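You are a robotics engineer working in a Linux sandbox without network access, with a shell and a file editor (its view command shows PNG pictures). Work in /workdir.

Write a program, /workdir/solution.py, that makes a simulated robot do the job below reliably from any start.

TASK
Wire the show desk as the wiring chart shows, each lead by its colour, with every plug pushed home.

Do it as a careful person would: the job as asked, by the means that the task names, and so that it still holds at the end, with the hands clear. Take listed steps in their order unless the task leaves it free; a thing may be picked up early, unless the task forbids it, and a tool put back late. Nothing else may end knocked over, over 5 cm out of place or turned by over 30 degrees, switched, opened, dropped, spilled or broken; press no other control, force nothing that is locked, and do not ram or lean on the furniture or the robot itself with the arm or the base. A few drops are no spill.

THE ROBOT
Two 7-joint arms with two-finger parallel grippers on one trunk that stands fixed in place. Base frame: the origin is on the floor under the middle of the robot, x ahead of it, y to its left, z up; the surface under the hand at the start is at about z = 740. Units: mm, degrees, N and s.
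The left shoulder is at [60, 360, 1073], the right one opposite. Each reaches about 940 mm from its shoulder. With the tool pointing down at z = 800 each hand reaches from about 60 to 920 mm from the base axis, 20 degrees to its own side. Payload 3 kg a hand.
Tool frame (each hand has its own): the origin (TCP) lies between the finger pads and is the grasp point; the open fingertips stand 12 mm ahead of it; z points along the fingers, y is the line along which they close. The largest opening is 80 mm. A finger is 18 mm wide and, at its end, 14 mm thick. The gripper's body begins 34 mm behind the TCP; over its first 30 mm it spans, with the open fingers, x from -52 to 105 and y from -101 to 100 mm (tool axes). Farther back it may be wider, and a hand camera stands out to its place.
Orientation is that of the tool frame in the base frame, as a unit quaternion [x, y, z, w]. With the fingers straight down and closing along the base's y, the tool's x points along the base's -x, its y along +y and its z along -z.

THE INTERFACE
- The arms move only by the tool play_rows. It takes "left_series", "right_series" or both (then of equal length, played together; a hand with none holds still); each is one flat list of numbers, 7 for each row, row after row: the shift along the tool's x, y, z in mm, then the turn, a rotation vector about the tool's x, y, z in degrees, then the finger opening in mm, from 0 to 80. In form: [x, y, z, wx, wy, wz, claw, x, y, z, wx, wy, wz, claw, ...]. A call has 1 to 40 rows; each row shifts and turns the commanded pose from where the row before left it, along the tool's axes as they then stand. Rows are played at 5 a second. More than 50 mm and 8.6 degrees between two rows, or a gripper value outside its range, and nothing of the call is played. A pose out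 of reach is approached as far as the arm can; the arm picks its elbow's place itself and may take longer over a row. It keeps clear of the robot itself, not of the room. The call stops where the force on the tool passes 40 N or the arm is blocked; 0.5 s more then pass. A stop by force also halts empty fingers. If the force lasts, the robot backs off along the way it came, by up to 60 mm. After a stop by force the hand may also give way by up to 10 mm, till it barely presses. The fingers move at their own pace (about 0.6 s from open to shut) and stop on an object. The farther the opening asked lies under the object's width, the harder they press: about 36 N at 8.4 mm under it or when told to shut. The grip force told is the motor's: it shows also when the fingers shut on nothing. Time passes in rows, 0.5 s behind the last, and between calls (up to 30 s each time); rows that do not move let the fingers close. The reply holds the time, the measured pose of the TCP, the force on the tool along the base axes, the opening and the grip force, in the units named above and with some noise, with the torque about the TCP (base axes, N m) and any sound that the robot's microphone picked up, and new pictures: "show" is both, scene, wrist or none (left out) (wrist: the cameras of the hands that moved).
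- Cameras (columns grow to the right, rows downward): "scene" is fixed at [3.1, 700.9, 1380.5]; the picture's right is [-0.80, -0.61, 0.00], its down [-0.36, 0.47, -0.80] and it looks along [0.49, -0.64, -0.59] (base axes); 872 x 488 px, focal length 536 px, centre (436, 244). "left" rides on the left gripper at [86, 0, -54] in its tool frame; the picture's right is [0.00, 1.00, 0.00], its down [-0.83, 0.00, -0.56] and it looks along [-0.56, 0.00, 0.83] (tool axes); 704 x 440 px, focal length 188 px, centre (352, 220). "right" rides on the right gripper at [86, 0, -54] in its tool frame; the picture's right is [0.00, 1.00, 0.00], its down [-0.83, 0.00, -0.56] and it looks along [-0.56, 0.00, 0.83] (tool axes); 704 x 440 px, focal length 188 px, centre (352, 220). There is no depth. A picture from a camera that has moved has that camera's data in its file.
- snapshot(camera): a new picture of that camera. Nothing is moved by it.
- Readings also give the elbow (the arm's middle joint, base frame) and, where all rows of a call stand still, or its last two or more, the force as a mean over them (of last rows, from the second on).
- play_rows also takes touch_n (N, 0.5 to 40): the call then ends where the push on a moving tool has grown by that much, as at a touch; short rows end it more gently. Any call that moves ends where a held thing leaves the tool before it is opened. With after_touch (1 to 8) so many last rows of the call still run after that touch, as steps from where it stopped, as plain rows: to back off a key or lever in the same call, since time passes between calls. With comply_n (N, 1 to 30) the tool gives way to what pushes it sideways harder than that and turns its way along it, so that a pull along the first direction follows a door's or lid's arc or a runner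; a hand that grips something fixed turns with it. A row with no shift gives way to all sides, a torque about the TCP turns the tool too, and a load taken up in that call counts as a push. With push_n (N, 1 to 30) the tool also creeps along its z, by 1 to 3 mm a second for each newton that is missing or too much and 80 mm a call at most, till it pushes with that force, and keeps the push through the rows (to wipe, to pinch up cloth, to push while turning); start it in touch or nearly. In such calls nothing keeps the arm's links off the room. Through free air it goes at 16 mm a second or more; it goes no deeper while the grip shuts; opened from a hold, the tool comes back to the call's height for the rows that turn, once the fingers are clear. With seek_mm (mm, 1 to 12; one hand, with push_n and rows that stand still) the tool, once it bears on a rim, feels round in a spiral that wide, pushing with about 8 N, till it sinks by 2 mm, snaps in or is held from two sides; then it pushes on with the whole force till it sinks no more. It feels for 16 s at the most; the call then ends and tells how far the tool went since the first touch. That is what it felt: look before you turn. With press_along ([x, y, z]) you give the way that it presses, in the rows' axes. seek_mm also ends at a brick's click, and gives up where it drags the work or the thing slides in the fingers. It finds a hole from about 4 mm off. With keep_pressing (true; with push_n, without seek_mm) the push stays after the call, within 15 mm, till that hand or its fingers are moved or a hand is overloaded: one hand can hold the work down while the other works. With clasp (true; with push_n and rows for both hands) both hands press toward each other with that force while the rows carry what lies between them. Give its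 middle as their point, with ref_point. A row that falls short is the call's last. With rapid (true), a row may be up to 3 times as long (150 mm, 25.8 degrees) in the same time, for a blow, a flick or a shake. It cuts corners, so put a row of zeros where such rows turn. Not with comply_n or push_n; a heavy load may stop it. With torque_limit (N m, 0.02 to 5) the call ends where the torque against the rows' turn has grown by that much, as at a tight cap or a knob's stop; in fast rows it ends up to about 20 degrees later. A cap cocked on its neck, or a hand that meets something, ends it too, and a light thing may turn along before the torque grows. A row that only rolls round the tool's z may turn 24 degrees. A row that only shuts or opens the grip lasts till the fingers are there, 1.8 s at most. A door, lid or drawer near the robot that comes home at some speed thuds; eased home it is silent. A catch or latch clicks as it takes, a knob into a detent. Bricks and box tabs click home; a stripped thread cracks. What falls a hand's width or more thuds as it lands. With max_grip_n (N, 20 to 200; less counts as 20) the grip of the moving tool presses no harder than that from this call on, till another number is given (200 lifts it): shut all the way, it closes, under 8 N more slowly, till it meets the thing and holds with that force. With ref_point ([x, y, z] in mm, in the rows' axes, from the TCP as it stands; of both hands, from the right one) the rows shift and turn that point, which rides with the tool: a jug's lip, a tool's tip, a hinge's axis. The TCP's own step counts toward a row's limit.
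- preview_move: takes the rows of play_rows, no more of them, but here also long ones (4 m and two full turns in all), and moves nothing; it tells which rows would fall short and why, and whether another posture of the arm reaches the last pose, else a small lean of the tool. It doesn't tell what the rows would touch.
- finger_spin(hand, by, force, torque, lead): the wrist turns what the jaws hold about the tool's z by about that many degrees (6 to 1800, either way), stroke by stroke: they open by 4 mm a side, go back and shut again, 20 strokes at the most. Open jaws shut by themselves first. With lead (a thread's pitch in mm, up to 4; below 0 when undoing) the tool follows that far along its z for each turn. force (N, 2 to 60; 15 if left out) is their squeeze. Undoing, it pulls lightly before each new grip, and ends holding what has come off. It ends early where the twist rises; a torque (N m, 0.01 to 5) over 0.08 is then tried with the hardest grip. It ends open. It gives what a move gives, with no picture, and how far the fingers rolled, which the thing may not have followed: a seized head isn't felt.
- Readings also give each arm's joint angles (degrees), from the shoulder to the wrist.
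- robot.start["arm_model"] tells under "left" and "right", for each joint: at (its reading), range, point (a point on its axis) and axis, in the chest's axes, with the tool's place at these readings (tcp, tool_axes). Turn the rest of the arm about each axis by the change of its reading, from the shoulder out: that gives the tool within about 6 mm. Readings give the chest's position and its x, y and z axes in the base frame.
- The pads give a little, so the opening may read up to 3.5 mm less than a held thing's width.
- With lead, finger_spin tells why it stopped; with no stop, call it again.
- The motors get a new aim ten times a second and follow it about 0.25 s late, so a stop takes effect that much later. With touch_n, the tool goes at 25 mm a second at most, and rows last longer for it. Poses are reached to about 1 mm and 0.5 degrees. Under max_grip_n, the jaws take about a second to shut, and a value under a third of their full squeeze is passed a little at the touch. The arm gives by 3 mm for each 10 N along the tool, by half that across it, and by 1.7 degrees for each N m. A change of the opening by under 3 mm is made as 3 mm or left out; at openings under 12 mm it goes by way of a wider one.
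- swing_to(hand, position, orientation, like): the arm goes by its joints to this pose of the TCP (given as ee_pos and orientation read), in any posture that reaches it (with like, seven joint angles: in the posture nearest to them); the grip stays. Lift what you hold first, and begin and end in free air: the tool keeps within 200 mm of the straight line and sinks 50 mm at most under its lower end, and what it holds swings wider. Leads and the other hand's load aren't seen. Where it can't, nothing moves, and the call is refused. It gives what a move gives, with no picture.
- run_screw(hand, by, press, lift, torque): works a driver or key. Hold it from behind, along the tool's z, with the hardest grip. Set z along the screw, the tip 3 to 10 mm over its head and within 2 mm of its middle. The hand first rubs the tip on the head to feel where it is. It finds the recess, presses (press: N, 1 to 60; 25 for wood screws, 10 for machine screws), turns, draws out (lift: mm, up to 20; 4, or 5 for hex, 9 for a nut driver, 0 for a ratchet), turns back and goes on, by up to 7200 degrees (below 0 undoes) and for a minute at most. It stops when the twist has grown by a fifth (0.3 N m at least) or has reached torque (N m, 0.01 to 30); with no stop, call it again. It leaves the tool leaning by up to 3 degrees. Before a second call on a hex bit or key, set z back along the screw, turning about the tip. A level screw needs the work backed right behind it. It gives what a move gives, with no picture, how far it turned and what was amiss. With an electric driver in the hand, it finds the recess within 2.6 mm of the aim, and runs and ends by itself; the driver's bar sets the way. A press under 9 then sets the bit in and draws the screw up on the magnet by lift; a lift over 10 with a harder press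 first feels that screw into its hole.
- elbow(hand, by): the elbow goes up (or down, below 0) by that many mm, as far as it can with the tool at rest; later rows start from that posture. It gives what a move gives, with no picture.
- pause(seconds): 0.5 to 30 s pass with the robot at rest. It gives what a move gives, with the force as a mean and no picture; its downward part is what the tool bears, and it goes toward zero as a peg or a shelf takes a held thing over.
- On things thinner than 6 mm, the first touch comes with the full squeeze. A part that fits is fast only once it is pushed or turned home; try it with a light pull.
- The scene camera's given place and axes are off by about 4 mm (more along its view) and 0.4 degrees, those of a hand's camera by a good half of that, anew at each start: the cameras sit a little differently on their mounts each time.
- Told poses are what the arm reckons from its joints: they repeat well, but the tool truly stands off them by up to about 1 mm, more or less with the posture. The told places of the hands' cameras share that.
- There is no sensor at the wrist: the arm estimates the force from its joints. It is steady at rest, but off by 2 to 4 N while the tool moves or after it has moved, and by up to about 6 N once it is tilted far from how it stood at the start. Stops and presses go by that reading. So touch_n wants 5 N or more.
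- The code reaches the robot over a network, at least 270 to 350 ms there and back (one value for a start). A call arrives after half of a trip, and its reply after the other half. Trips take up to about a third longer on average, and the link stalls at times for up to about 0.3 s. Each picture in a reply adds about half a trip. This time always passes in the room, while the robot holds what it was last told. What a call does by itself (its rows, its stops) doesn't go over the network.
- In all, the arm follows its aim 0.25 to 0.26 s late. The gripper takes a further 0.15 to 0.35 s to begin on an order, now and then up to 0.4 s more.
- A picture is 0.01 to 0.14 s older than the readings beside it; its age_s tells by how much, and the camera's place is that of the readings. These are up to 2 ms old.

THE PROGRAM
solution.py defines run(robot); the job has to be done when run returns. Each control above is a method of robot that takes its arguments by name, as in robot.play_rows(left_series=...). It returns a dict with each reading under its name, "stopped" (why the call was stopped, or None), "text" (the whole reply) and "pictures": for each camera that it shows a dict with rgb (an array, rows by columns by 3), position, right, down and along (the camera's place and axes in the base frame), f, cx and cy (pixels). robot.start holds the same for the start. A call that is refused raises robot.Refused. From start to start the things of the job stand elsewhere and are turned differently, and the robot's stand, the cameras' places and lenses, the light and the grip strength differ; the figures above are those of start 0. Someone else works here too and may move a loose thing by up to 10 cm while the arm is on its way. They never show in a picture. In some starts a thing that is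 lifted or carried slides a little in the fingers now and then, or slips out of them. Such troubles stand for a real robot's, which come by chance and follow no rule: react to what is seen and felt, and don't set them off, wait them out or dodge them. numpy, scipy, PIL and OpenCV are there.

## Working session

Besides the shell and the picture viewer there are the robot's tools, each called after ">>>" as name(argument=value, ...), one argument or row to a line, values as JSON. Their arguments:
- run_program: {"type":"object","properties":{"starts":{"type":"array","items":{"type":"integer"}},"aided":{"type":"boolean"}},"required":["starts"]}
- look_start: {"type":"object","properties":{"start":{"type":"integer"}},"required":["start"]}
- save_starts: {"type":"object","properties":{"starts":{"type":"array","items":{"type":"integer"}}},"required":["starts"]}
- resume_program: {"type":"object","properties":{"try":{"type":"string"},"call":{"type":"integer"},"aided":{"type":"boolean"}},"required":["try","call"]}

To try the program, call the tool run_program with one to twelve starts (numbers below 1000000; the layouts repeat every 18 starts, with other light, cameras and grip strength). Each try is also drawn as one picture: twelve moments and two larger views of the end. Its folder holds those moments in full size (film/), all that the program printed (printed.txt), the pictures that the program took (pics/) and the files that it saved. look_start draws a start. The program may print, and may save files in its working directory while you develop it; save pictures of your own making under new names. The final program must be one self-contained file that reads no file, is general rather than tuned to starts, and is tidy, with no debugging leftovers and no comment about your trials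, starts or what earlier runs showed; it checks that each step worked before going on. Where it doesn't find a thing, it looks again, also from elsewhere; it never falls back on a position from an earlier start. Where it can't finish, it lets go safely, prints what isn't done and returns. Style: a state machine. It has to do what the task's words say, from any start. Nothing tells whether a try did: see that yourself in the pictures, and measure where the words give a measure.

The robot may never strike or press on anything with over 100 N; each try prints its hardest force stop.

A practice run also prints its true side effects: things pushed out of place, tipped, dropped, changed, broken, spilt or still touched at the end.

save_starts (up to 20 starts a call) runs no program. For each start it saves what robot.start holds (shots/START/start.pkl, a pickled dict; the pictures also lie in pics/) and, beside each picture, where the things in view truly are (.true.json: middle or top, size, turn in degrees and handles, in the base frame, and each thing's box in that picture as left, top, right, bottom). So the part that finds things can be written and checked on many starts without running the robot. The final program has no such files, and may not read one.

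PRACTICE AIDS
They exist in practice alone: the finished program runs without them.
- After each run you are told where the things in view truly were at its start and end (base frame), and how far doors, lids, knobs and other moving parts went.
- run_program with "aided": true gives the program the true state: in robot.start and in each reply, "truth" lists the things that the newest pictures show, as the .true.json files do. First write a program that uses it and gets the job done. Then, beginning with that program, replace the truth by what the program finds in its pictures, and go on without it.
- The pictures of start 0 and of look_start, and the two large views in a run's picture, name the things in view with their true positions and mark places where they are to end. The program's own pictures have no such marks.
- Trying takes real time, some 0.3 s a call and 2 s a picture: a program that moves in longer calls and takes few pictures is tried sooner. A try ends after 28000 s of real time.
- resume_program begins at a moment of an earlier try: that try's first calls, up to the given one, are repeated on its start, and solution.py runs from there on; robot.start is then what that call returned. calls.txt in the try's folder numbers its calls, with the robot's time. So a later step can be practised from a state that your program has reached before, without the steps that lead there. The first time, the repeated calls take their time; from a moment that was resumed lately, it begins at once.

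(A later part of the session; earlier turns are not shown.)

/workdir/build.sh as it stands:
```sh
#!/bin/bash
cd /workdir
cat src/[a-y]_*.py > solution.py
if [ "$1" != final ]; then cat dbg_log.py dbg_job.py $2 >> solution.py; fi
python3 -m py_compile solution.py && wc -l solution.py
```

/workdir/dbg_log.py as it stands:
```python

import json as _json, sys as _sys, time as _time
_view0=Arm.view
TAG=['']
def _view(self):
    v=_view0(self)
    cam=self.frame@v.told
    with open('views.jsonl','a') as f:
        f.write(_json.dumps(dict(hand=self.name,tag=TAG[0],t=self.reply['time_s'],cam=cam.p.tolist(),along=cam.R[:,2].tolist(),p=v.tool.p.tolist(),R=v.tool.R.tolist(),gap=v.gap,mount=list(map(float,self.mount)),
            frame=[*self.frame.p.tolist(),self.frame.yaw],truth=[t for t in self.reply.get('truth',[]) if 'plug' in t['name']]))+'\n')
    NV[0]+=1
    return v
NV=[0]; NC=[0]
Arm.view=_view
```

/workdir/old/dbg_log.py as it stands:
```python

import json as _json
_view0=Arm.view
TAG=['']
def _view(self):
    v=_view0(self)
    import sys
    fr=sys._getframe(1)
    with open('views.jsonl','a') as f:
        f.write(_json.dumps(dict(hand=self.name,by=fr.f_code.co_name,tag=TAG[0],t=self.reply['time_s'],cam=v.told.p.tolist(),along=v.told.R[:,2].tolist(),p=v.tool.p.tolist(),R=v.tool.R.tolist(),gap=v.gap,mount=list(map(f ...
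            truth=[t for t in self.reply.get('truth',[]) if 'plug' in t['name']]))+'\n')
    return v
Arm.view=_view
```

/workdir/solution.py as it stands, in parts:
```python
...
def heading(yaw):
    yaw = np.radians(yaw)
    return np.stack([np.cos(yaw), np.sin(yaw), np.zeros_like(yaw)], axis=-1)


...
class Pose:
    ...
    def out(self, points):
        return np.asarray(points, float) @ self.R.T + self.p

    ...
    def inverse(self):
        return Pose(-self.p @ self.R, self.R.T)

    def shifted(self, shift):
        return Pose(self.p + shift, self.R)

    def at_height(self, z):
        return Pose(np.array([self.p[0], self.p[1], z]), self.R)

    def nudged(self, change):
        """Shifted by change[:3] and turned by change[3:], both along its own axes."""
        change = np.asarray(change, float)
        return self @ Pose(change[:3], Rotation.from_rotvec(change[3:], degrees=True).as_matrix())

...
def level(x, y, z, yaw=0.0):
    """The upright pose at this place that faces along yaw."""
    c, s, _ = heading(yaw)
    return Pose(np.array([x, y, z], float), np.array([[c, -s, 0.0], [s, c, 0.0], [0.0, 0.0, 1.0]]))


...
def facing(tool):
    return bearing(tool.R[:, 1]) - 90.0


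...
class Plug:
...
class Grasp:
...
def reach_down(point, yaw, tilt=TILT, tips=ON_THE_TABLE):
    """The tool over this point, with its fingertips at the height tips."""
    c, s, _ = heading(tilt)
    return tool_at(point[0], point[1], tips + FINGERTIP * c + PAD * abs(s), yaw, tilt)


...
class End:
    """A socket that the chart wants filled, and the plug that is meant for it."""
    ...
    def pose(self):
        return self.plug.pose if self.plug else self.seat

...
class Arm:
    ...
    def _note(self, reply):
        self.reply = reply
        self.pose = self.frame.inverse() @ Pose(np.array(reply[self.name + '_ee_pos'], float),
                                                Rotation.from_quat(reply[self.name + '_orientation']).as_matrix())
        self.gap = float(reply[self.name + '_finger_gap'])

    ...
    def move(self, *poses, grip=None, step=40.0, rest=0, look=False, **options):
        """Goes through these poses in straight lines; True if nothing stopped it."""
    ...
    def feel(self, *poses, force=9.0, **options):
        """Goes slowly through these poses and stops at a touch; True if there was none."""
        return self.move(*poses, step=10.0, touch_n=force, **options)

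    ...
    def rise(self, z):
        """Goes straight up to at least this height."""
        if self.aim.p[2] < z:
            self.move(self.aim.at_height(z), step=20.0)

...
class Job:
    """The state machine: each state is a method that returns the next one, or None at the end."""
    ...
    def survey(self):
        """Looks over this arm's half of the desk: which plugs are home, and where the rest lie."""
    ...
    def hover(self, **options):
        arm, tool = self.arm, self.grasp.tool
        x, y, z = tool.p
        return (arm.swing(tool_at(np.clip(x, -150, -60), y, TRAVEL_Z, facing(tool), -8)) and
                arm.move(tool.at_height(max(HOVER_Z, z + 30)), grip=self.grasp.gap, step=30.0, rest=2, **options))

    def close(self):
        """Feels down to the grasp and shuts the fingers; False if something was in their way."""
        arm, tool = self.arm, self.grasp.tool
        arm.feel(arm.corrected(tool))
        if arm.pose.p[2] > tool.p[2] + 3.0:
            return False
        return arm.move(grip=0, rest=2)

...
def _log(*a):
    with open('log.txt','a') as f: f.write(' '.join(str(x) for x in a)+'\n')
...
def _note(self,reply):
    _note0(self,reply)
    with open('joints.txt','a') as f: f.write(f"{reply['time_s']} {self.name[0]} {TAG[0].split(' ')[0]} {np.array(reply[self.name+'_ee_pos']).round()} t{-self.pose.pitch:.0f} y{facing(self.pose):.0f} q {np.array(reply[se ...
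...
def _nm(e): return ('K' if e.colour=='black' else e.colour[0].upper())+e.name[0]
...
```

View /workdir/v/a.png

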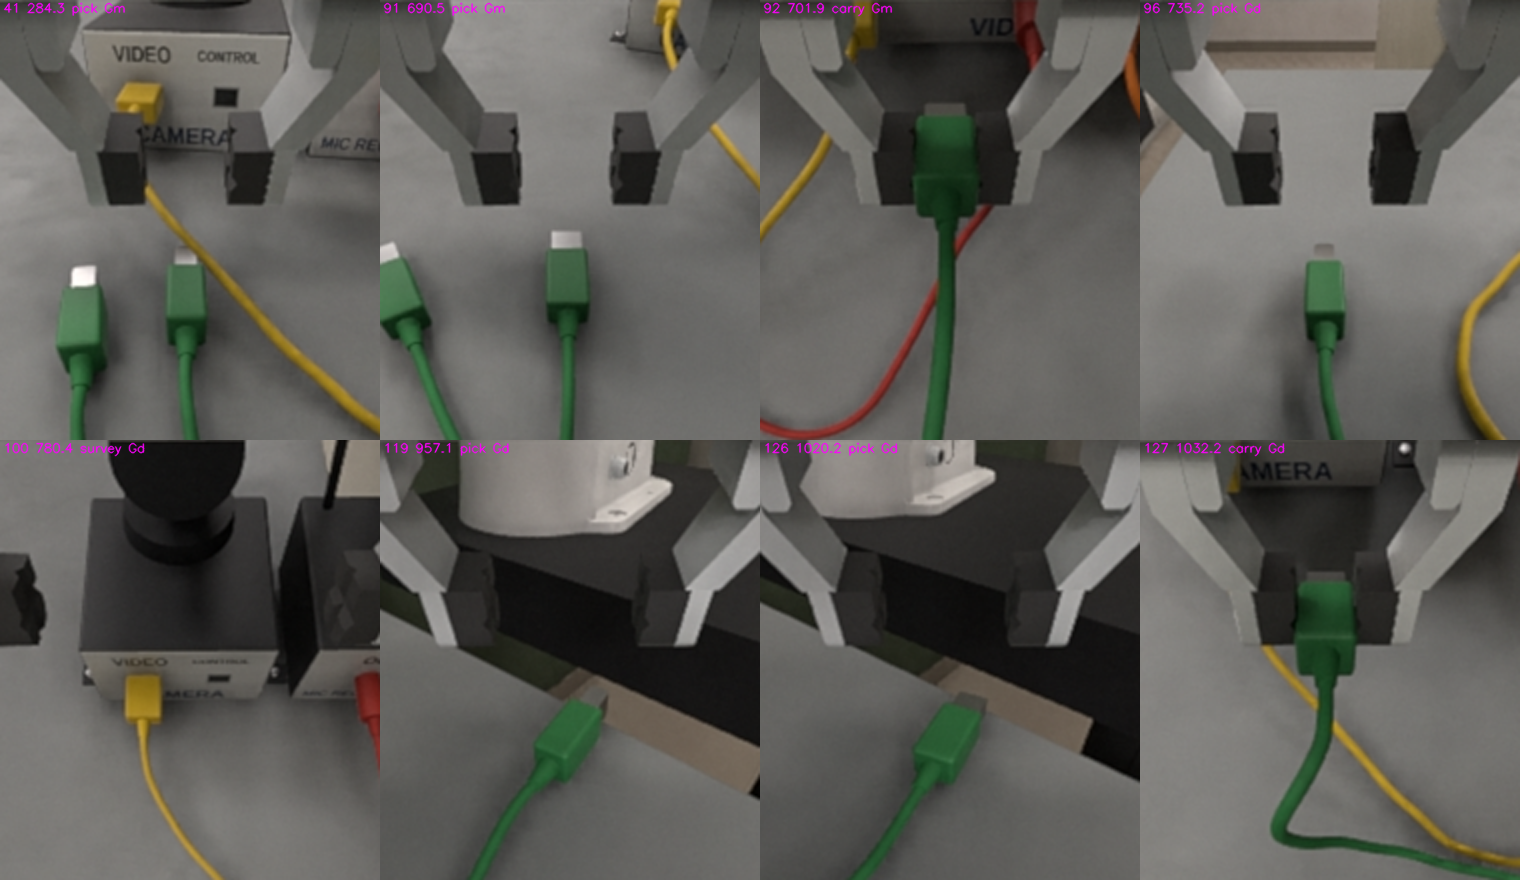

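```bash
cd /workdir && python3 - <<'E'
import json
V=[json.loads(l) for l in open('runs/010_start13/views.jsonl')]
print(V[19]['truth'][0])
last={}
for i,v in enumerate(V):
    for t in v['truth']:
        if 'green' in t['name']:
            d={k:x for k,x in t.items() if k not in('name','box','size','centre')}
            key=(round(t['centre'][2]),round(t['yaw']/15),str({k:x for k,x in d.items() if k!='yaw'}))
            if last.get(t['name'])!=key: print(i,v['tag'],t['name'],t['centre'],t['size'],d)
            last[t['name']]=key
E
grep -h ' pick tcp' runs/00[6-9]_*/log.txt runs/010_*/log.txt | grep let_go | awk '{print $(NF-2)}' | sort -n | uniq -c | tr '\n' ';'
```

```text
{'name': 'yellow plug', 'centre': [503.0, 102.0, 746.0], 'size': [21.0, 12.0, 47.0], 'yaw': -109.0, 'tilt': 90, 'foot_top_z': [740.0, 752.0]}
0 find_desk green plug [441.0, 231.0, 747.0] [16.0, 14.0, 51.0] {'yaw': -57.0, 'tilt': 90, 'foot_top_z': [740.0, 754.0]}
22 carry Yd green plug [440.0, 239.0, 748.0] [16.0, 14.0, 51.0] {'yaw': 156.0, 'tilt': 90, 'foot_top_z': [740.0, 756.0]}
22 carry Yd green plug [463.0, 207.0, 748.0] [16.0, 14.0, 51.0] {'yaw': 59.0, 'tilt': 90, 'foot_top_z': [740.0, 756.0]}
23 survey Yd green plug [440.0, 239.0, 748.0] [16.0, 14.0, 51.0] {'yaw': 135.0, 'tilt': 90, 'foot_top_z': [740.0, 756.0]}
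23 survey Yd green plug [458.0, 208.0, 748.0] [16.0, 14.0, 51.0] {'yaw': 97.0, 'tilt': 90, 'foot_top_z': [740.0, 756.0]}
24 survey Yd green plug [440.0, 239.0, 748.0] [16.0, 14.0, 51.0] {'yaw': 135.0, 'tilt': 90, 'foot_top_z': [740.0, 756.0]}
24 survey Yd green plug [458.0, 208.0, 748.0] [16.0, 14.0, 51.0] {'yaw': 97.0, 'tilt': 90, 'foot_top_z': [740.0, 756.0]}
25 survey Yd green plug [440.0, 239.0, 748.0] [16.0, 14.0, 51.0] {'yaw': 135.0, 'tilt': 90, 'foot_top_z': [740.0, 756.0]}
25 survey Yd green plug [458.0, 208.0, 748.0] [16.0, 14.0, 51.0] {'yaw': 97.0, 'tilt': 90, 'foot_top_z': [740.0, 756.0]}
26 pick Ym green plug [440.0, 239.0, 748.0] [16.0, 14.0, 51.0] {'yaw': 135.0, 'tilt': 90, 'foot_top_z': [740.0, 756.0]}
26 pick Ym green plug [458.0, 208.0, 748.0] [16.0, 14.0, 51.0] {'yaw': 97.0, 'tilt': 90, 'foot_top_z': [740.0, 756.0]}
27 carry Ym green plug [440.0, 239.0, 748.0] [16.0, 14.0, 51.0] {'yaw': -97.0, 'tilt': 90, 'foot_top_z': [740.0, 756.0]}
27 carry Ym green plug [456.0, 206.0, 748.0] [16.0, 14.0, 51.0] {'yaw': -26.0, 'tilt': 90, 'foot_top_z': [740.0, 756.0]}
28 survey Ym green plug [440.0, 239.0, 748.0] [16.0, 14.0, 51.0] {'yaw': -97.0, 'tilt': 90, 'foot_top_z': [740.0, 756.0]}
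28 survey Ym green plug [456.0, 206.0, 748.0] [16.0, 14.0, 51.0] {'yaw': -37.0, 'tilt': 90, 'foot_top_z': [740.0, 756.0]}
29 survey Ym green plug [440.0, 239.0, 748.0] [16.0, 14.0, 51.0] {'yaw': -97.0, 'tilt': 90, 'foot_top_z': [740.0, 756.0]}
29 survey Ym green plug [456.0, 206.0, 748.0] [16.0, 14.0, 51.0] {'yaw': -37.0, 'tilt': 90, 'foot_top_z': [740.0, 756.0]}
30 survey Ym green plug [440.0, 239.0, 748.0] [16.0, 14.0, 51.0] {'yaw': -97.0, 'tilt': 90, 'foot_top_z': [740.0, 756.0]}
30 survey Ym green plug [456.0, 206.0, 748.0] [16.0, 14.0, 51.0] {'yaw': -37.0, 'tilt': 90, 'foot_top_z': [740.0, 756.0]}
31 pick Rd green plug [440.0, 239.0, 748.0] [16.0, 14.0, 51.0] {'yaw': -97.0, 'tilt': 90, 'foot_top_z': [740.0, 756.0]}
31 pick Rd green plug [456.0, 206.0, 748.0] [16.0, 14.0, 51.0] {'yaw': -37.0, 'tilt': 90, 'foot_top_z': [740.0, 756.0]}
32 carry Rd green plug [440.0, 239.0, 748.0] [16.0, 14.0, 51.0] {'yaw': -97.0, 'tilt': 90, 'foot_top_z': [740.0, 756.0]}
32 carry Rd green plug [456.0, 206.0, 748.0] [16.0, 14.0, 51.0] {'yaw': -46.0, 'tilt': 90, 'foot_top_z': [740.0, 756.0]}
33 survey Rd green plug [440.0, 239.0, 748.0] [16.0, 14.0, 51.0] {'yaw': -97.0, 'tilt': 90, 'foot_top_z': [740.0, 756.0]}
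33 survey Rd green plug [456.0, 206.0, 748.0] [16.0, 14.0, 51.0] {'yaw': -46.0, 'tilt': 90, 'foot_top_z': [740.0, 756.0]}
34 survey Rd green plug [440.0, 239.0, 748.0] [16.0, 14.0, 51.0] {'yaw': -97.0, 'tilt': 90, 'foot_top_z': [740.0, 756.0]}
34 survey Rd green plug [456.0, 206.0, 748.0] [16.0, 14.0, 51.0] {'yaw': -46.0, 'tilt': 90, 'foot_top_z': [740.0, 756.0]}
35 survey Rd green plug [440.0, 239.0, 748.0] [16.0, 14.0, 51.0] {'yaw': -97.0, 'tilt': 90, 'foot_top_z': [740.0, 756.0]}
35 survey Rd green plug [456.0, 206.0, 748.0] [16.0, 14.0, 51.0] {'yaw': -46.0, 'tilt': 90, 'foot_top_z': [740.0, 756.0]}
36 pick Rm green plug [440.0, 239.0, 748.0] [16.0, 14.0, 51.0] {'yaw': -97.0, 'tilt': 90, 'foot_top_z': [740.0, 756.0]}
36 pick Rm green plug [456.0, 206.0, 748.0] [16.0, 14.0, 51.0] {'yaw': -46.0, 'tilt': 90, 'foot_top_z': [740.0, 756.0]}
37 carry Rm green plug [440.0, 239.0, 748.0] [16.0, 14.0, 51.0] {'yaw': -97.0, 'tilt': 90, 'foot_top_z': [740.0, 756.0]}
37 carry Rm green plug [456.0, 206.0, 748.0] [16.0, 14.0, 51.0] {'yaw': -46.0, 'tilt': 90, 'foot_top_z': [740.0, 756.0]}
38 survey Rm green plug [440.0, 239.0, 748.0] [16.0, 14.0, 51.0] {'yaw': -97.0, 'tilt': 90, 'foot_top_z': [740.0, 756.0]}
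38 survey Rm green plug [456.0, 206.0, 748.0] [16.0, 14.0, 51.0] {'yaw': -46.0, 'tilt': 90, 'foot_top_z': [740.0, 756.0]}
39 survey Rm green plug [440.0, 239.0, 748.0] [16.0, 14.0, 51.0] {'yaw': -97.0, 'tilt': 90, 'foot_top_z': [740.0, 756.0]}
39 survey Rm green plug [456.0, 206.0, 748.0] [16.0, 14.0, 51.0] {'yaw': -46.0, 'tilt': 90, 'foot_top_z': [740.0, 756.0]}
40 survey Rm green plug [440.0, 239.0, 748.0] [16.0, 14.0, 51.0] {'yaw': -97.0, 'tilt': 90, 'foot_top_z': [740.0, 756.0]}
40 survey Rm green plug [456.0, 206.0, 748.0] [16.0, 14.0, 51.0] {'yaw': -46.0, 'tilt': 90, 'foot_top_z': [740.0, 756.0]}
41 pick Gm green plug [440.0, 239.0, 748.0] [16.0, 14.0, 51.0] {'yaw': -97.0, 'tilt': 90, 'foot_top_z': [740.0, 756.0]}
41 pick Gm green plug [456.0, 206.0, 748.0] [16.0, 14.0, 51.0] {'yaw': -46.0, 'tilt': 90, 'foot_top_z': [740.0, 756.0]}
42 survey Gm green plug [440.0, 239.0, 748.0] [16.0, 14.0, 51.0] {'yaw': -98.0, 'tilt': 90, 'foot_top_z': [740.0, 756.0]}
42 survey Gm green plug [454.0, 206.0, 748.0] [16.0, 14.0, 51.0] {'yaw': 14.0, 'tilt': 90, 'foot_top_z': [740.0, 756.0]}
43 survey Gm green plug [440.0, 239.0, 748.0] [16.0, 14.0, 51.0] {'yaw': -98.0, 'tilt': 90, 'foot_top_z': [740.0, 756.0]}
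43 survey Gm green plug [454.0, 206.0, 748.0] [16.0, 14.0, 51.0] {'yaw': 14.0, 'tilt': 90, 'foot_top_z': [740.0, 756.0]}
44 survey Gm green plug [440.0, 239.0, 748.0] [16.0, 14.0, 51.0] {'yaw': -98.0, 'tilt': 90, 'foot_top_z': [740.0, 756.0]}
44 survey Gm green plug [454.0, 206.0, 748.0] [16.0, 14.0, 51.0] {'yaw': 14.0, 'tilt': 90, 'foot_top_z': [740.0, 756.0]}
45 survey Gm green plug [377.0, 318.0, 748.0] [16.0, 14.0, 51.0] {'yaw': 71.0, 'tilt': 92, 'foot_top_z': [740.0, 755.0]}
45 survey Gm green plug [356.0, 295.0, 747.0] [16.0, 14.0, 51.0] {'yaw': 42.0, 'tilt': 88, 'foot_top_z': [740.0, 755.0]}
46 survey Gm green plug [377.0, 318.0, 748.0] [16.0, 14.0, 51.0] {'yaw': 71.0, 'tilt': 92, 'foot_top_z': [740.0, 755.0]}
46 survey Gm green plug [356.0, 295.0, 747.0] [16.0, 14.0, 51.0] {'yaw': 42.0, 'tilt': 88, 'foot_top_z': [740.0, 755.0]}
47 survey Gm green plug [377.0, 318.0, 748.0] [16.0, 14.0, 51.0] {'yaw': 71.0, 'tilt': 92, 'foot_top_z': [740.0, 755.0]}
47 survey Gm green plug [356.0, 295.0, 747.0] [16.0, 14.0, 51.0] {'yaw': 42.0, 'tilt': 88, 'foot_top_z': [740.0, 755.0]}
48 survey Gm green plug [377.0, 318.0, 748.0] [16.0, 14.0, 51.0] {'yaw': 71.0, 'tilt': 92, 'foot_top_z': [740.0, 755.0]}
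48 survey Gm green plug [356.0, 295.0, 747.0] [16.0, 14.0, 51.0] {'yaw': 42.0, 'tilt': 88, 'foot_top_z': [740.0, 755.0]}
49 survey Gm green plug [377.0, 318.0, 748.0] [16.0, 14.0, 51.0] {'yaw': 71.0, 'tilt': 92, 'foot_top_z': [740.0, 755.0]}
49 survey Gm green plug [356.0, 295.0, 747.0] [16.0, 14.0, 51.0] {'yaw': 42.0, 'tilt': 88, 'foot_top_z': [740.0, 755.0]}
50 survey Gm green plug [377.0, 318.0, 748.0] [16.0, 14.0, 51.0] {'yaw': 71.0, 'tilt': 92, 'foot_top_z': [740.0, 755.0]}
50 survey Gm green plug [356.0, 295.0, 747.0] [16.0, 14.0, 51.0] {'yaw': 42.0, 'tilt': 88, 'foot_top_z': [740.0, 755.0]}
51 pick Kd green plug [377.0, 318.0, 748.0] [16.0, 14.0, 51.0] {'yaw': 71.0, 'tilt': 92, 'foot_top_z': [740.0, 755.0]}
51 pick Kd green plug [356.0, 295.0, 747.0] [16.0, 14.0, 51.0] {'yaw': 42.0, 'tilt': 88, 'foot_top_z': [740.0, 755.0]}
52 carry Kd green plug [377.0, 318.0, 748.0] [16.0, 14.0, 51.0] {'yaw': 71.0, 'tilt': 92, 'foot_top_z': [740.0, 755.0]}
52 carry Kd green plug [356.0, 295.0, 747.0] [16.0, 14.0, 51.0] {'yaw': 42.0, 'tilt': 88, 'foot_top_z': [740.0, 755.0]}
53 survey Kd green plug [377.0, 318.0, 748.0] [16.0, 14.0, 51.0] {'yaw': 71.0, 'tilt': 92, 'foot_top_z': [740.0, 755.0]}
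53 survey Kd green plug [356.0, 295.0, 747.0] [16.0, 14.0, 51.0] {'yaw': 42.0, 'tilt': 88, 'foot_top_z': [740.0, 755.0]}
54 survey Kd green plug [377.0, 318.0, 748.0] [16.0, 14.0, 51.0] {'yaw': 71.0, 'tilt': 92, 'foot_top_z': [740.0, 755.0]}
54 survey Kd green plug [356.0, 295.0, 747.0] [16.0, 14.0, 51.0] {'yaw': 42.0, 'tilt': 88, 'foot_top_z': [740.0, 755.0]}
55 survey Kd green plug [377.0, 318.0, 748.0] [16.0, 14.0, 51.0] {'yaw': 71.0, 'tilt': 92, 'foot_top_z': [740.0, 755.0]}
55 survey Kd green plug [356.0, 295.0, 747.0] [16.0, 14.0, 51.0] {'yaw': 42.0, 'tilt': 88, 'foot_top_z': [740.0, 755.0]}
56 pick Km green plug [377.0, 318.0, 748.0] [16.0, 14.0, 51.0] {'yaw': 71.0, 'tilt': 92, 'foot_top_z': [740.0, 755.0]}
56 pick Km green plug [356.0, 295.0, 747.0] [16.0, 14.0, 51.0] {'yaw': 42.0, 'tilt': 88, 'foot_top_z': [740.0, 755.0]}
57 carry Km green plug [377.0, 318.0, 748.0] [16.0, 14.0, 51.0] {'yaw': 71.0, 'tilt': 92, 'foot_top_z': [740.0, 755.0]}
57 carry Km green plug [356.0, 295.0, 747.0] [16.0, 14.0, 51.0] {'yaw': 42.0, 'tilt': 88, 'foot_top_z': [740.0, 755.0]}
58 survey Km green plug [377.0, 318.0, 748.0] [16.0, 14.0, 51.0] {'yaw': 71.0, 'tilt': 92, 'foot_top_z': [740.0, 755.0]}
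58 survey Km green plug [356.0, 295.0, 747.0] [16.0, 14.0, 51.0] {'yaw': 42.0, 'tilt': 88, 'foot_top_z': [740.0, 755.0]}
59 survey Km green plug [377.0, 318.0, 748.0] [16.0, 14.0, 51.0] {'yaw': 71.0, 'tilt': 92, 'foot_top_z': [740.0, 755.0]}
59 survey Km green plug [356.0, 295.0, 747.0] [16.0, 14.0, 51.0] {'yaw': 42.0, 'tilt': 88, 'foot_top_z': [740.0, 755.0]}
60 survey Km green plug [377.0, 318.0, 748.0] [16.0, 14.0, 51.0] {'yaw': 71.0, 'tilt': 92, 'foot_top_z': [740.0, 755.0]}
60 survey Km green plug [356.0, 295.0, 747.0] [16.0, 14.0, 51.0] {'yaw': 42.0, 'tilt': 88, 'foot_top_z': [740.0, 755.0]}
61 pick Om green plug [377.0, 318.0, 748.0] [16.0, 14.0, 51.0] {'yaw': 71.0, 'tilt': 92, 'foot_top_z': [740.0, 755.0]}
61 pick Om green plug [356.0, 295.0, 747.0] [16.0, 14.0, 51.0] {'yaw': 42.0, 'tilt': 88, 'foot_top_z': [740.0, 755.0]}
62 survey Om green plug [377.0, 318.0, 748.0] [16.0, 14.0, 51.0] {'yaw': 71.0, 'tilt': 92, 'foot_top_z': [740.0, 755.0]}
62 survey Om green plug [356.0, 295.0, 747.0] [16.0, 14.0, 51.0] {'yaw': 42.0, 'tilt': 88, 'foot_top_z': [740.0, 755.0]}
63 survey Om green plug [377.0, 318.0, 748.0] [16.0, 14.0, 51.0] {'yaw': 71.0, 'tilt': 92, 'foot_top_z': [740.0, 755.0]}
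63 survey Om green plug [356.0, 295.0, 747.0] [16.0, 14.0, 51.0] {'yaw': 42.0, 'tilt': 88, 'foot_top_z': [740.0, 755.0]}
64 survey Om green plug [377.0, 318.0, 748.0] [16.0, 14.0, 51.0] {'yaw': 71.0, 'tilt': 92, 'foot_top_z': [740.0, 755.0]}
64 survey Om green plug [356.0, 295.0, 747.0] [16.0, 14.0, 51.0] {'yaw': 42.0, 'tilt': 88, 'foot_top_z': [740.0, 755.0]}
65 pick Om green plug [377.0, 318.0, 748.0] [16.0, 14.0, 51.0] {'yaw': 71.0, 'tilt': 92, 'foot_top_z': [740.0, 755.0]}
65 pick Om green plug [356.0, 295.0, 747.0] [16.0, 14.0, 51.0] {'yaw': 42.0, 'tilt': 88, 'foot_top_z': [740.0, 755.0]}
66 carry Om green plug [377.0, 318.0, 748.0] [16.0, 14.0, 51.0] {'yaw': 71.0, 'tilt': 92, 'foot_top_z': [740.0, 755.0]}
66 carry Om green plug [356.0, 295.0, 747.0] [16.0, 14.0, 51.0] {'yaw': 42.0, 'tilt': 88, 'foot_top_z': [740.0, 755.0]}
67 survey Om green plug [377.0, 318.0, 748.0] [16.0, 14.0, 51.0] {'yaw': 71.0, 'tilt': 92, 'foot_top_z': [740.0, 755.0]}
67 survey Om green plug [356.0, 295.0, 747.0] [16.0, 14.0, 51.0] {'yaw': 42.0, 'tilt': 88, 'foot_top_z': [740.0, 755.0]}
68 survey Om green plug [377.0, 318.0, 748.0] [16.0, 14.0, 51.0] {'yaw': 71.0, 'tilt': 92, 'foot_top_z': [740.0, 755.0]}
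68 survey Om green plug [356.0, 295.0, 747.0] [16.0, 14.0, 51.0] {'yaw': 42.0, 'tilt': 88, 'foot_top_z': [740.0, 755.0]}
69 survey Om green plug [377.0, 318.0, 748.0] [16.0, 14.0, 51.0] {'yaw': 71.0, 'tilt': 92, 'foot_top_z': [740.0, 755.0]}
69 survey Om green plug [356.0, 295.0, 747.0] [16.0, 14.0, 51.0] {'yaw': 42.0, 'tilt': 88, 'foot_top_z': [740.0, 755.0]}
70 pick Od green plug [377.0, 318.0, 748.0] [16.0, 14.0, 51.0] {'yaw': 71.0, 'tilt': 92, 'foot_top_z': [740.0, 755.0]}
70 pick Od green plug [356.0, 295.0, 747.0] [16.0, 14.0, 51.0] {'yaw': 42.0, 'tilt': 88, 'foot_top_z': [740.0, 755.0]}
71 carry Od green plug [377.0, 318.0, 748.0] [16.0, 14.0, 51.0] {'yaw': 71.0, 'tilt': 92, 'foot_top_z': [740.0, 755.0]}
71 carry Od green plug [356.0, 295.0, 747.0] [16.0, 14.0, 51.0] {'yaw': 42.0, 'tilt': 88, 'foot_top_z': [740.0, 755.0]}
72 survey Od green plug [377.0, 318.0, 748.0] [16.0, 14.0, 51.0] {'yaw': 71.0, 'tilt': 92, 'foot_top_z': [740.0, 755.0]}
72 survey Od green plug [356.0, 295.0, 747.0] [16.0, 14.0, 51.0] {'yaw': 42.0, 'tilt': 88, 'foot_top_z': [740.0, 755.0]}
73 survey Od green plug [377.0, 318.0, 748.0] [16.0, 14.0, 51.0] {'yaw': 71.0, 'tilt': 92, 'foot_top_z': [740.0, 755.0]}
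73 survey Od green plug [356.0, 295.0, 747.0] [16.0, 14.0, 51.0] {'yaw': 42.0, 'tilt': 88, 'foot_top_z': [740.0, 755.0]}
74 survey Od green plug [377.0, 318.0, 748.0] [16.0, 14.0, 51.0] {'yaw': 71.0, 'tilt': 92, 'foot_top_z': [740.0, 755.0]}
74 survey Od green plug [356.0, 295.0, 747.0] [16.0, 14.0, 51.0] {'yaw': 42.0, 'tilt': 88, 'foot_top_z': [740.0, 755.0]}
75 pick Bm green plug [377.0, 318.0, 748.0] [16.0, 14.0, 51.0] {'yaw': 71.0, 'tilt': 92, 'foot_top_z': [740.0, 755.0]}
75 pick Bm green plug [356.0, 295.0, 747.0] [16.0, 14.0, 51.0] {'yaw': 42.0, 'tilt': 88, 'foot_top_z': [740.0, 755.0]}
76 carry Bm green plug [377.0, 318.0, 748.0] [16.0, 14.0, 51.0] {'yaw': 71.0, 'tilt': 92, 'foot_top_z': [740.0, 755.0]}
76 carry Bm green plug [356.0, 295.0, 747.0] [16.0, 14.0, 51.0] {'yaw': 42.0, 'tilt': 88, 'foot_top_z': [740.0, 755.0]}
77 survey Bm green plug [377.0, 318.0, 748.0] [16.0, 14.0, 51.0] {'yaw': 71.0, 'tilt': 92, 'foot_top_z': [740.0, 755.0]}
77 survey Bm green plug [356.0, 295.0, 747.0] [16.0, 14.0, 51.0] {'yaw': 42.0, 'tilt': 88, 'foot_top_z': [740.0, 755.0]}
78 survey Bm green plug [377.0, 318.0, 748.0] [16.0, 14.0, 51.0] {'yaw': 71.0, 'tilt': 92, 'foot_top_z': [740.0, 755.0]}
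78 survey Bm green plug [356.0, 295.0, 747.0] [16.0, 14.0, 51.0] {'yaw': 42.0, 'tilt': 88, 'foot_top_z': [740.0, 755.0]}
79 survey Bm green plug [377.0, 318.0, 748.0] [16.0, 14.0, 51.0] {'yaw': 71.0, 'tilt': 92, 'foot_top_z': [740.0, 755.0]}
79 survey Bm green plug [356.0, 295.0, 747.0] [16.0, 14.0, 51.0] {'yaw': 42.0, 'tilt': 88, 'foot_top_z': [740.0, 755.0]}
80 pick Bd green plug [377.0, 318.0, 748.0] [16.0, 14.0, 51.0] {'yaw': 71.0, 'tilt': 92, 'foot_top_z': [740.0, 755.0]}
80 pick Bd green plug [356.0, 295.0, 747.0] [16.0, 14.0, 51.0] {'yaw': 42.0, 'tilt': 88, 'foot_top_z': [740.0, 755.0]}
81 carry Bd green plug [377.0, 318.0, 748.0] [16.0, 14.0, 51.0] {'yaw': 71.0, 'tilt': 92, 'foot_top_z': [740.0, 755.0]}
81 carry Bd green plug [356.0, 295.0, 747.0] [16.0, 14.0, 51.0] {'yaw': 42.0, 'tilt': 88, 'foot_top_z': [740.0, 755.0]}
82 survey Bd green plug [377.0, 318.0, 748.0] [16.0, 14.0, 51.0] {'yaw': 71.0, 'tilt': 92, 'foot_top_z': [740.0, 755.0]}
82 survey Bd green plug [356.0, 295.0, 747.0] [16.0, 14.0, 51.0] {'yaw': 42.0, 'tilt': 88, 'foot_top_z': [740.0, 755.0]}
83 survey Bd green plug [377.0, 318.0, 748.0] [16.0, 14.0, 51.0] {'yaw': 71.0, 'tilt': 92, 'foot_top_z': [740.0, 755.0]}
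83 survey Bd green plug [356.0, 295.0, 747.0] [16.0, 14.0, 51.0] {'yaw': 42.0, 'tilt': 88, 'foot_top_z': [740.0, 755.0]}
84 survey Bd green plug [377.0, 318.0, 748.0] [16.0, 14.0, 51.0] {'yaw': 71.0, 'tilt': 92, 'foot_top_z': [740.0, 755.0]}
84 survey Bd green plug [356.0, 295.0, 747.0] [16.0, 14.0, 51.0] {'yaw': 42.0, 'tilt': 88, 'foot_top_z': [740.0, 755.0]}
85 survey Bd green plug [377.0, 318.0, 748.0] [16.0, 14.0, 51.0] {'yaw': 71.0, 'tilt': 92, 'foot_top_z': [740.0, 755.0]}
85 survey Bd green plug [356.0, 295.0, 747.0] [16.0, 14.0, 51.0] {'yaw': 42.0, 'tilt': 88, 'foot_top_z': [740.0, 755.0]}
86 survey Bd green plug [377.0, 318.0, 748.0] [16.0, 14.0, 51.0] {'yaw': 71.0, 'tilt': 92, 'foot_top_z': [740.0, 755.0]}
86 survey Bd green plug [356.0, 295.0, 747.0] [16.0, 14.0, 51.0] {'yaw': 42.0, 'tilt': 88, 'foot_top_z': [740.0, 755.0]}
87 survey Bd green plug [377.0, 318.0, 748.0] [16.0, 14.0, 51.0] {'yaw': 71.0, 'tilt': 92, 'foot_top_z': [740.0, 755.0]}
87 survey Bd green plug [356.0, 295.0, 747.0] [16.0, 14.0, 51.0] {'yaw': 42.0, 'tilt': 88, 'foot_top_z': [740.0, 755.0]}
88 survey Gm green plug [338.0, 304.0, 747.0] [16.0, 14.0, 51.0] {'yaw': 137.0, 'tilt': 90, 'foot_top_z': [740.0, 754.0]}
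88 survey Gm green plug [365.0, 245.0, 747.0] [16.0, 14.0, 51.0] {'yaw': 110.0, 'tilt': 90, 'foot_top_z': [740.0, 754.0]}
89 survey Gm green plug [338.0, 304.0, 747.0] [16.0, 14.0, 51.0] {'yaw': 137.0, 'tilt': 90, 'foot_top_z': [740.0, 754.0]}
89 survey Gm green plug [365.0, 245.0, 747.0] [16.0, 14.0, 51.0] {'yaw': 110.0, 'tilt': 90, 'foot_top_z': [740.0, 754.0]}
90 survey Gm green plug [338.0, 304.0, 747.0] [16.0, 14.0, 51.0] {'yaw': 137.0, 'tilt': 90, 'foot_top_z': [740.0, 754.0]}
90 survey Gm green plug [365.0, 245.0, 747.0] [16.0, 14.0, 51.0] {'yaw': 110.0, 'tilt': 90, 'foot_top_z': [740.0, 754.0]}
91 pick Gm green plug [338.0, 304.0, 747.0] [16.0, 14.0, 51.0] {'yaw': 137.0, 'tilt': 90, 'foot_top_z': [740.0, 754.0]}
91 pick Gm green plug [365.0, 245.0, 747.0] [16.0, 14.0, 51.0] {'yaw': 110.0, 'tilt': 90, 'foot_top_z': [740.0, 754.0]}
92 carry Gm green plug [363.0, 151.0, 748.0] [16.0, 14.0, 51.0] {'yaw': -152.0, 'tilt': 90, 'foot_top_z': [740.0, 756.0]}
92 carry Gm green plug [485.0, -48.0, 813.0] [16.0, 14.0, 51.0] {'yaw': 90.0, 'tilt': 65, 'foot_top_z': [796.0, 830.0]}
93 survey Gm green plug [364.0, 149.0, 748.0] [16.0, 14.0, 51.0] {'yaw': -25.0, 'tilt': 90, 'foot_top_z': [740.0, 756.0]}
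93 survey Gm green plug [583.0, -48.0, 772.0] [16.0, 14.0, 51.0] {'yaw': 90.0, 'tilt': 90, 'foot_top_z': [765.0, 779.0]}
94 survey Gm green plug [364.0, 149.0, 748.0] [16.0, 14.0, 51.0] {'yaw': -25.0, 'tilt': 90, 'foot_top_z': [740.0, 756.0]}
94 survey Gm green plug [583.0, -48.0, 772.0] [16.0, 14.0, 51.0] {'yaw': 90.0, 'tilt': 90, 'foot_top_z': [765.0, 779.0]}
95 survey Gm green plug [364.0, 149.0, 748.0] [16.0, 14.0, 51.0] {'yaw': -25.0, 'tilt': 90, 'foot_top_z': [740.0, 756.0]}
95 survey Gm green plug [583.0, -48.0, 772.0] [16.0, 14.0, 51.0] {'yaw': 90.0, 'tilt': 90, 'foot_top_z': [765.0, 779.0]}
96 pick Gd green plug [364.0, 149.0, 748.0] [16.0, 14.0, 51.0] {'yaw': -25.0, 'tilt': 90, 'foot_top_z': [740.0, 756.0]}
96 pick Gd green plug [583.0, -48.0, 772.0] [16.0, 14.0, 51.0] {'yaw': 90.0, 'tilt': 90, 'foot_top_z': [765.0, 779.0]}
97 survey Gd green plug [364.0, 148.0, 748.0] [16.0, 14.0, 51.0] {'yaw': -29.0, 'tilt': 90, 'foot_top_z': [740.0, 756.0]}
97 survey Gd green plug [583.0, -48.0, 772.0] [16.0, 14.0, 51.0] {'yaw': 90.0, 'tilt': 90, 'foot_top_z': [765.0, 779.0]}
98 survey Gd green plug [364.0, 148.0, 748.0] [16.0, 14.0, 51.0] {'yaw': -29.0, 'tilt': 90, 'foot_top_z': [740.0, 756.0]}
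98 survey Gd green plug [583.0, -48.0, 772.0] [16.0, 14.0, 51.0] {'yaw': 90.0, 'tilt': 90, 'foot_top_z': [765.0, 779.0]}
99 survey Gd green plug [364.0, 148.0, 748.0] [16.0, 14.0, 51.0] {'yaw': -29.0, 'tilt': 90, 'foot_top_z': [740.0, 756.0]}
99 survey Gd green plug [583.0, -48.0, 772.0] [16.0, 14.0, 51.0] {'yaw': 90.0, 'tilt': 90, 'foot_top_z': [765.0, 779.0]}
100 survey Gd green plug [314.0, 121.0, 748.0] [16.0, 14.0, 51.0] {'yaw': -8.0, 'tilt': 90, 'foot_top_z': [740.0, 756.0]}
100 survey Gd green plug [583.0, -48.0, 772.0] [16.0, 14.0, 51.0] {'yaw': 90.0, 'tilt': 90, 'foot_top_z': [765.0, 779.0]}
101 survey Gd green plug [314.0, 121.0, 748.0] [16.0, 14.0, 51.0] {'yaw': -8.0, 'tilt': 90, 'foot_top_z': [740.0, 756.0]}
101 survey Gd green plug [583.0, -48.0, 772.0] [16.0, 14.0, 51.0] {'yaw': 90.0, 'tilt': 90, 'foot_top_z': [765.0, 779.0]}
102 survey Gd green plug [314.0, 121.0, 748.0] [16.0, 14.0, 51.0] {'yaw': -8.0, 'tilt': 90, 'foot_top_z': [740.0, 756.0]}
102 survey Gd green plug [583.0, -48.0, 772.0] [16.0, 14.0, 51.0] {'yaw': 90.0, 'tilt': 90, 'foot_top_z': [765.0, 779.0]}
103 pick Gd green plug [314.0, 121.0, 748.0] [16.0, 14.0, 51.0] {'yaw': -8.0, 'tilt': 90, 'foot_top_z': [740.0, 756.0]}
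103 pick Gd green plug [583.0, -48.0, 772.0] [16.0, 14.0, 51.0] {'yaw': 90.0, 'tilt': 90, 'foot_top_z': [765.0, 779.0]}
104 survey Gd green plug [315.0, 119.0, 748.0] [16.0, 14.0, 51.0] {'yaw': -10.0, 'tilt': 90, 'foot_top_z': [740.0, 756.0]}
104 survey Gd green plug [583.0, -48.0, 772.0] [16.0, 14.0, 51.0] {'yaw': 90.0, 'tilt': 90, 'foot_top_z': [765.0, 779.0]}
105 survey Gd green plug [315.0, 119.0, 748.0] [16.0, 14.0, 51.0] {'yaw': -10.0, 'tilt': 90, 'foot_top_z': [740.0, 756.0]}
105 survey Gd green plug [583.0, -48.0, 772.0] [16.0, 14.0, 51.0] {'yaw': 90.0, 'tilt': 90, 'foot_top_z': [765.0, 779.0]}
106 survey Gd green plug [315.0, 119.0, 748.0] [16.0, 14.0, 51.0] {'yaw': -10.0, 'tilt': 90, 'foot_top_z': [740.0, 756.0]}
106 survey Gd green plug [583.0, -48.0, 772.0] [16.0, 14.0, 51.0] {'yaw': 90.0, 'tilt': 90, 'foot_top_z': [765.0, 779.0]}
107 survey Gd green plug [303.0, 74.0, 748.0] [16.0, 14.0, 51.0] {'yaw': -34.0, 'tilt': 90, 'foot_top_z': [740.0, 756.0]}
107 survey Gd green plug [583.0, -48.0, 772.0] [16.0, 14.0, 51.0] {'yaw': 90.0, 'tilt': 90, 'foot_top_z': [765.0, 779.0]}
108 survey Gd green plug [303.0, 74.0, 748.0] [16.0, 14.0, 51.0] {'yaw': -34.0, 'tilt': 90, 'foot_top_z': [740.0, 756.0]}
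108 survey Gd green plug [583.0, -48.0, 772.0] [16.0, 14.0, 51.0] {'yaw': 90.0, 'tilt': 90, 'foot_top_z': [765.0, 779.0]}
109 survey Gd green plug [303.0, 74.0, 748.0] [16.0, 14.0, 51.0] {'yaw': -34.0, 'tilt': 90, 'foot_top_z': [740.0, 756.0]}
109 survey Gd green plug [583.0, -48.0, 772.0] [16.0, 14.0, 51.0] {'yaw': 90.0, 'tilt': 90, 'foot_top_z': [765.0, 779.0]}
110 survey Gd green plug [295.0, 27.0, 748.0] [16.0, 14.0, 51.0] {'yaw': -52.0, 'tilt': 90, 'foot_top_z': [740.0, 756.0]}
110 survey Gd green plug [583.0, -48.0, 772.0] [16.0, 14.0, 51.0] {'yaw': 90.0, 'tilt': 90, 'foot_top_z': [765.0, 779.0]}
111 survey Gd green plug [295.0, 27.0, 748.0] [16.0, 14.0, 51.0] {'yaw': -52.0, 'tilt': 90, 'foot_top_z': [740.0, 756.0]}
111 survey Gd green plug [583.0, -48.0, 772.0] [16.0, 14.0, 51.0] {'yaw': 90.0, 'tilt': 90, 'foot_top_z': [765.0, 779.0]}
112 survey Gd green plug [295.0, 27.0, 748.0] [16.0, 14.0, 51.0] {'yaw': -52.0, 'tilt': 90, 'foot_top_z': [740.0, 756.0]}
112 survey Gd green plug [583.0, -48.0, 772.0] [16.0, 14.0, 51.0] {'yaw': 90.0, 'tilt': 90, 'foot_top_z': [765.0, 779.0]}
113 survey Gd green plug [300.0, -56.0, 748.0] [16.0, 14.0, 51.0] {'yaw': -74.0, 'tilt': 90, 'foot_top_z': [740.0, 756.0]}
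113 survey Gd green plug [582.0, -48.0, 772.0] [16.0, 14.0, 51.0] {'yaw': 90.0, 'tilt': 90, 'foot_top_z': [765.0, 779.0]}
114 survey Gd green plug [300.0, -56.0, 748.0] [16.0, 14.0, 51.0] {'yaw': -74.0, 'tilt': 90, 'foot_top_z': [740.0, 756.0]}
114 survey Gd green plug [582.0, -48.0, 772.0] [16.0, 14.0, 51.0] {'yaw': 90.0, 'tilt': 90, 'foot_top_z': [765.0, 779.0]}
115 survey Gd green plug [300.0, -56.0, 748.0] [16.0, 14.0, 51.0] {'yaw': -74.0, 'tilt': 90, 'foot_top_z': [740.0, 756.0]}
115 survey Gd green plug [582.0, -48.0, 772.0] [16.0, 14.0, 51.0] {'yaw': 90.0, 'tilt': 90, 'foot_top_z': [765.0, 779.0]}
116 survey Gd green plug [284.0, -148.0, 748.0] [16.0, 14.0, 51.0] {'yaw': 9.0, 'tilt': 91, 'foot_top_z': [740.0, 757.0]}
116 survey Gd green plug [582.0, -48.0, 772.0] [16.0, 14.0, 51.0] {'yaw': 90.0, 'tilt': 90, 'foot_top_z': [765.0, 779.0]}
117 survey Gd green plug [284.0, -148.0, 748.0] [16.0, 14.0, 51.0] {'yaw': 9.0, 'tilt': 91, 'foot_top_z': [740.0, 757.0]}
117 survey Gd green plug [582.0, -48.0, 772.0] [16.0, 14.0, 51.0] {'yaw': 90.0, 'tilt': 90, 'foot_top_z': [765.0, 779.0]}
118 survey Gd green plug [284.0, -148.0, 748.0] [16.0, 14.0, 51.0] {'yaw': 9.0, 'tilt': 91, 'foot_top_z': [740.0, 757.0]}
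118 survey Gd green plug [582.0, -48.0, 772.0] [16.0, 14.0, 51.0] {'yaw': 90.0, 'tilt': 90, 'foot_top_z': [765.0, 779.0]}
119 pick Gd green plug [284.0, -148.0, 748.0] [16.0, 14.0, 51.0] {'yaw': 9.0, 'tilt': 91, 'foot_top_z': [740.0, 757.0]}
119 pick Gd green plug [582.0, -48.0, 772.0] [16.0, 14.0, 51.0] {'yaw': 90.0, 'tilt': 90, 'foot_top_z': [765.0, 779.0]}
120 survey Gd green plug [283.0, -143.0, 748.0] [16.0, 14.0, 51.0] {'yaw': 16.0, 'tilt': 91, 'foot_top_z': [740.0, 757.0]}
120 survey Gd green plug [582.0, -48.0, 772.0] [16.0, 14.0, 51.0] {'yaw': 90.0, 'tilt': 90, 'foot_top_z': [765.0, 779.0]}
121 survey Gd green plug [283.0, -143.0, 748.0] [16.0, 14.0, 51.0] {'yaw': 16.0, 'tilt': 91, 'foot_top_z': [740.0, 757.0]}
121 survey Gd green plug [582.0, -48.0, 772.0] [16.0, 14.0, 51.0] {'yaw': 90.0, 'tilt': 90, 'foot_top_z': [765.0, 779.0]}
122 survey Gd green plug [283.0, -143.0, 748.0] [16.0, 14.0, 51.0] {'yaw': 16.0, 'tilt': 91, 'foot_top_z': [740.0, 757.0]}
122 survey Gd green plug [582.0, -48.0, 772.0] [16.0, 14.0, 51.0] {'yaw': 90.0, 'tilt': 90, 'foot_top_z': [765.0, 779.0]}
123 survey Gd green plug [291.0, -80.0, 747.0] [16.0, 14.0, 51.0] {'yaw': -77.0, 'tilt': 90, 'foot_top_z': [740.0, 754.0]}
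123 survey Gd green plug [582.0, -48.0, 772.0] [16.0, 14.0, 51.0] {'yaw': 90.0, 'tilt': 90, 'foot_top_z': [765.0, 779.0]}
124 survey Gd green plug [291.0, -80.0, 747.0] [16.0, 14.0, 51.0] {'yaw': -77.0, 'tilt': 90, 'foot_top_z': [740.0, 754.0]}
124 survey Gd green plug [582.0, -48.0, 772.0] [16.0, 14.0, 51.0] {'yaw': 90.0, 'tilt': 90, 'foot_top_z': [765.0, 779.0]}
125 survey Gd green plug [291.0, -80.0, 747.0] [16.0, 14.0, 51.0] {'yaw': -77.0, 'tilt': 90, 'foot_top_z': [740.0, 754.0]}
125 survey Gd green plug [582.0, -48.0, 772.0] [16.0, 14.0, 51.0] {'yaw': 90.0, 'tilt': 90, 'foot_top_z': [765.0, 779.0]}
126 pick Gd green plug [291.0, -80.0, 747.0] [16.0, 14.0, 51.0] {'yaw': -77.0, 'tilt': 90, 'foot_top_z': [740.0, 754.0]}
126 pick Gd green plug [582.0, -48.0, 772.0] [16.0, 14.0, 51.0] {'yaw': 90.0, 'tilt': 90, 'foot_top_z': [765.0, 779.0]}
127 carry Gd green plug [483.0, 200.0, 807.0] [16.0, 14.0, 51.0] {'yaw': 89.0, 'tilt': 61, 'foot_top_z': [789.0, 826.0]}
127 carry Gd green plug [582.0, -48.0, 772.0] [16.0, 14.0, 51.0] {'yaw': 90.0, 'tilt': 90, 'foot_top_z': [765.0, 779.0]}
      1 2.7;      1 5.4;      3 13.2;      1 13.4;      2 16.8;      1 18.0;      1 19.2;      1 21.6;      1 23.7;      2 24.2;      2 24.6;      2 24.9;      1 25.0;      2 25.2;      1 25.5;      1 25.7;      1 26.1;      2 26.4;      1 27.0;      1 27.8;      1 28.2;      1 28.5;      2 29.8;      1 29.9;      1 30.2;      1 30.4;      1 31.2;      1 31.5;
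```

```bash
cd /workdir && cat > mk_resume.py <<'E'
# mk_resume.py run time [exp.py]: builds solution.py so that it goes on from the survey that ended at that time
import sys,json,re,os
run,t=sys.argv[1],float(sys.argv[2])
V=[json.loads(l) for l in open(f'runs/{run}/views.jsonl')]; L=open(f'runs/{run}/log.txt').read().split('\n')
arms={h:[(v['frame'],v['mount']) for v in V if v['hand']==h][-1] for h in('left','right')}
sy={n:float(y) for n,y in re.findall(r'([A-Z][md])(-?[0-9.]+)',[l for l in L if 'find_sockets' in l and 'survey' in l][0])}
home=set()
for l in L:
    m=re.match(r'([0-9.]+) (survey|choose|push)',l)
    if not m or float(m.group(1))>t+.01: continue
    if m.group(2)=='survey':
        for n,v in re.findall(r'([A-Z][md])([(=?])',l.split('|')[0]): (home.add if v=='=' else home.discard)(n)
    if m.group(2)=='choose': cur=l.split()[2]
    if m.group(2)=='push' and 'let_go' in l: home.add(cur)
hand=[l.split()[1] for l in open(f'runs/{run}/joints.txt') if float(l.split()[0])<=t+.01][-1]
open('v/resume.py','w').write(f'''
def _restore(self):
    CN=dict(Y='yellow',G='green',R='red',O='orange',K='black',B='blue')
    for a in self.arms:
        fr,mo={arms}[a.name]; a.frame=level(*fr); a.mount=np.array(mo); a._note(self.robot.start); a.aim=a.pose
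    for c in 'YGROKB':
        p=[End(CN[c],n,self.arms[c in 'OKB'],{sy}[c+n[0]]) for n in ('mixer','device')]; p[0].partner,p[1].partner=p[1],p[0]; self.ends+=p
    for e in self.ends:
        if _nm(e) in {sorted(home)}: e.home=True; e.tries=1; e.plug=Plug(e.colour,e.seat)
    self.arm=self.arms[{hand=='r'}]
    return getattr(self,START[0])
START=['survey']
Job.find_desk=_restore
'''+(open(sys.argv[3]).read() if sys.argv[3:] else ''))
os.system('./build.sh dbg v/resume.py')
print([l[:90] for l in open(f'runs/{run}/calls.txt') if f'{t:.1f}' in l],sorted(home),hand)
E
head -3 runs/010_start13/calls.txt | cut -c1-200
cat > exp_roll.py <<'E'
def _tr(self):
    return [(t['centre'][:2],t['foot_top_z']) for t in self.arm.reply.get('truth',[]) if 'green' in t['name']]
def _exp(self):
    arm=self.arm; self.searches=2; self.survey(); _log('truth',_tr(self))
    G=[e for e in self.ends if e.colour=='green']
    def take():
        e=self.end=max(G,key=lambda e:e.pose.p[1]); pl=e.plug
        self.grasp=Grasp(reach_down(pl.pose.out([-3,0,0]),pl.pose.yaw),24.0)
        self.hover(); ok=self.close(); _log('take',pl.pose.p,round(pl.pose.yaw),ok,arm.gap)
        self.held=arm.pose.inverse()@level(*pl.pose.p[:2],8,facing(arm.pose))
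    spot=level(-150,430,8,10)
    for k,(m,sg) in enumerate([('sweep',1),('sweep',-1),('roll',1),('roll',-1),('sweep',1),('roll',1),('drag',1),('drag',-1),('sweep',-1),('roll',-1)]):
        take(); tool=spot@self.held.inverse()
        arm.move(arm.aim.shifted([0,0,10]),tool.shifted([0,0,10]),step=20.)
        if m=='roll':
            up=spot.at_height(62); arm.move(up@self.held.inverse(),step=20.)
            arm.feel(up.nudged([0,0,0,52*sg,0,0])@self.held.inverse()); arm.move(grip=40,rest=3); arm.rise(110); arm.move(tool.at_height(110))
        else:
            arm.feel(tool); side=heading(spot.yaw+90)*sg; up=np.array([0,0,1.])
            if m=='sweep':
                arm.move(grip=50,rest=3); t0=tool.shifted(side*13+up*7)
                arm.move(t0,t0.shifted(side*12+up*8.5),t0.shifted(side*24+up*11),step=3.)
            else:
                arm.move(grip=24,rest=3); arm.move(tool.shifted(up*25),step=10.); arm.move(grip=0,rest=3)
                arm.feel(tool.shifted(up*8-side*3),force=6.); t0=arm.pose
                arm.move(t0.shifted(side*8+up*3.5),t0.shifted(side*16+up*4.5),t0.shifted(side*28+up*1),step=3.)
        arm.rise(90); self.searches=2; self.survey(); _log(k,m,sg,_tr(self),[(e.pose.p,round(e.pose.yaw)) for e in G])
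    return None
Job.exp=_exp; START[0]='exp'
E
python3 mk_resume.py 010_start13 278.9 exp_roll.py
```

```text
1 3.4 s swing_to
2 6.1 s swing_to
3 7.5 s play_rows
1542 solution.py
['117 278.9 s play_rows\n'] ['Rd', 'Rm', 'Yd', 'Ym'] l
```

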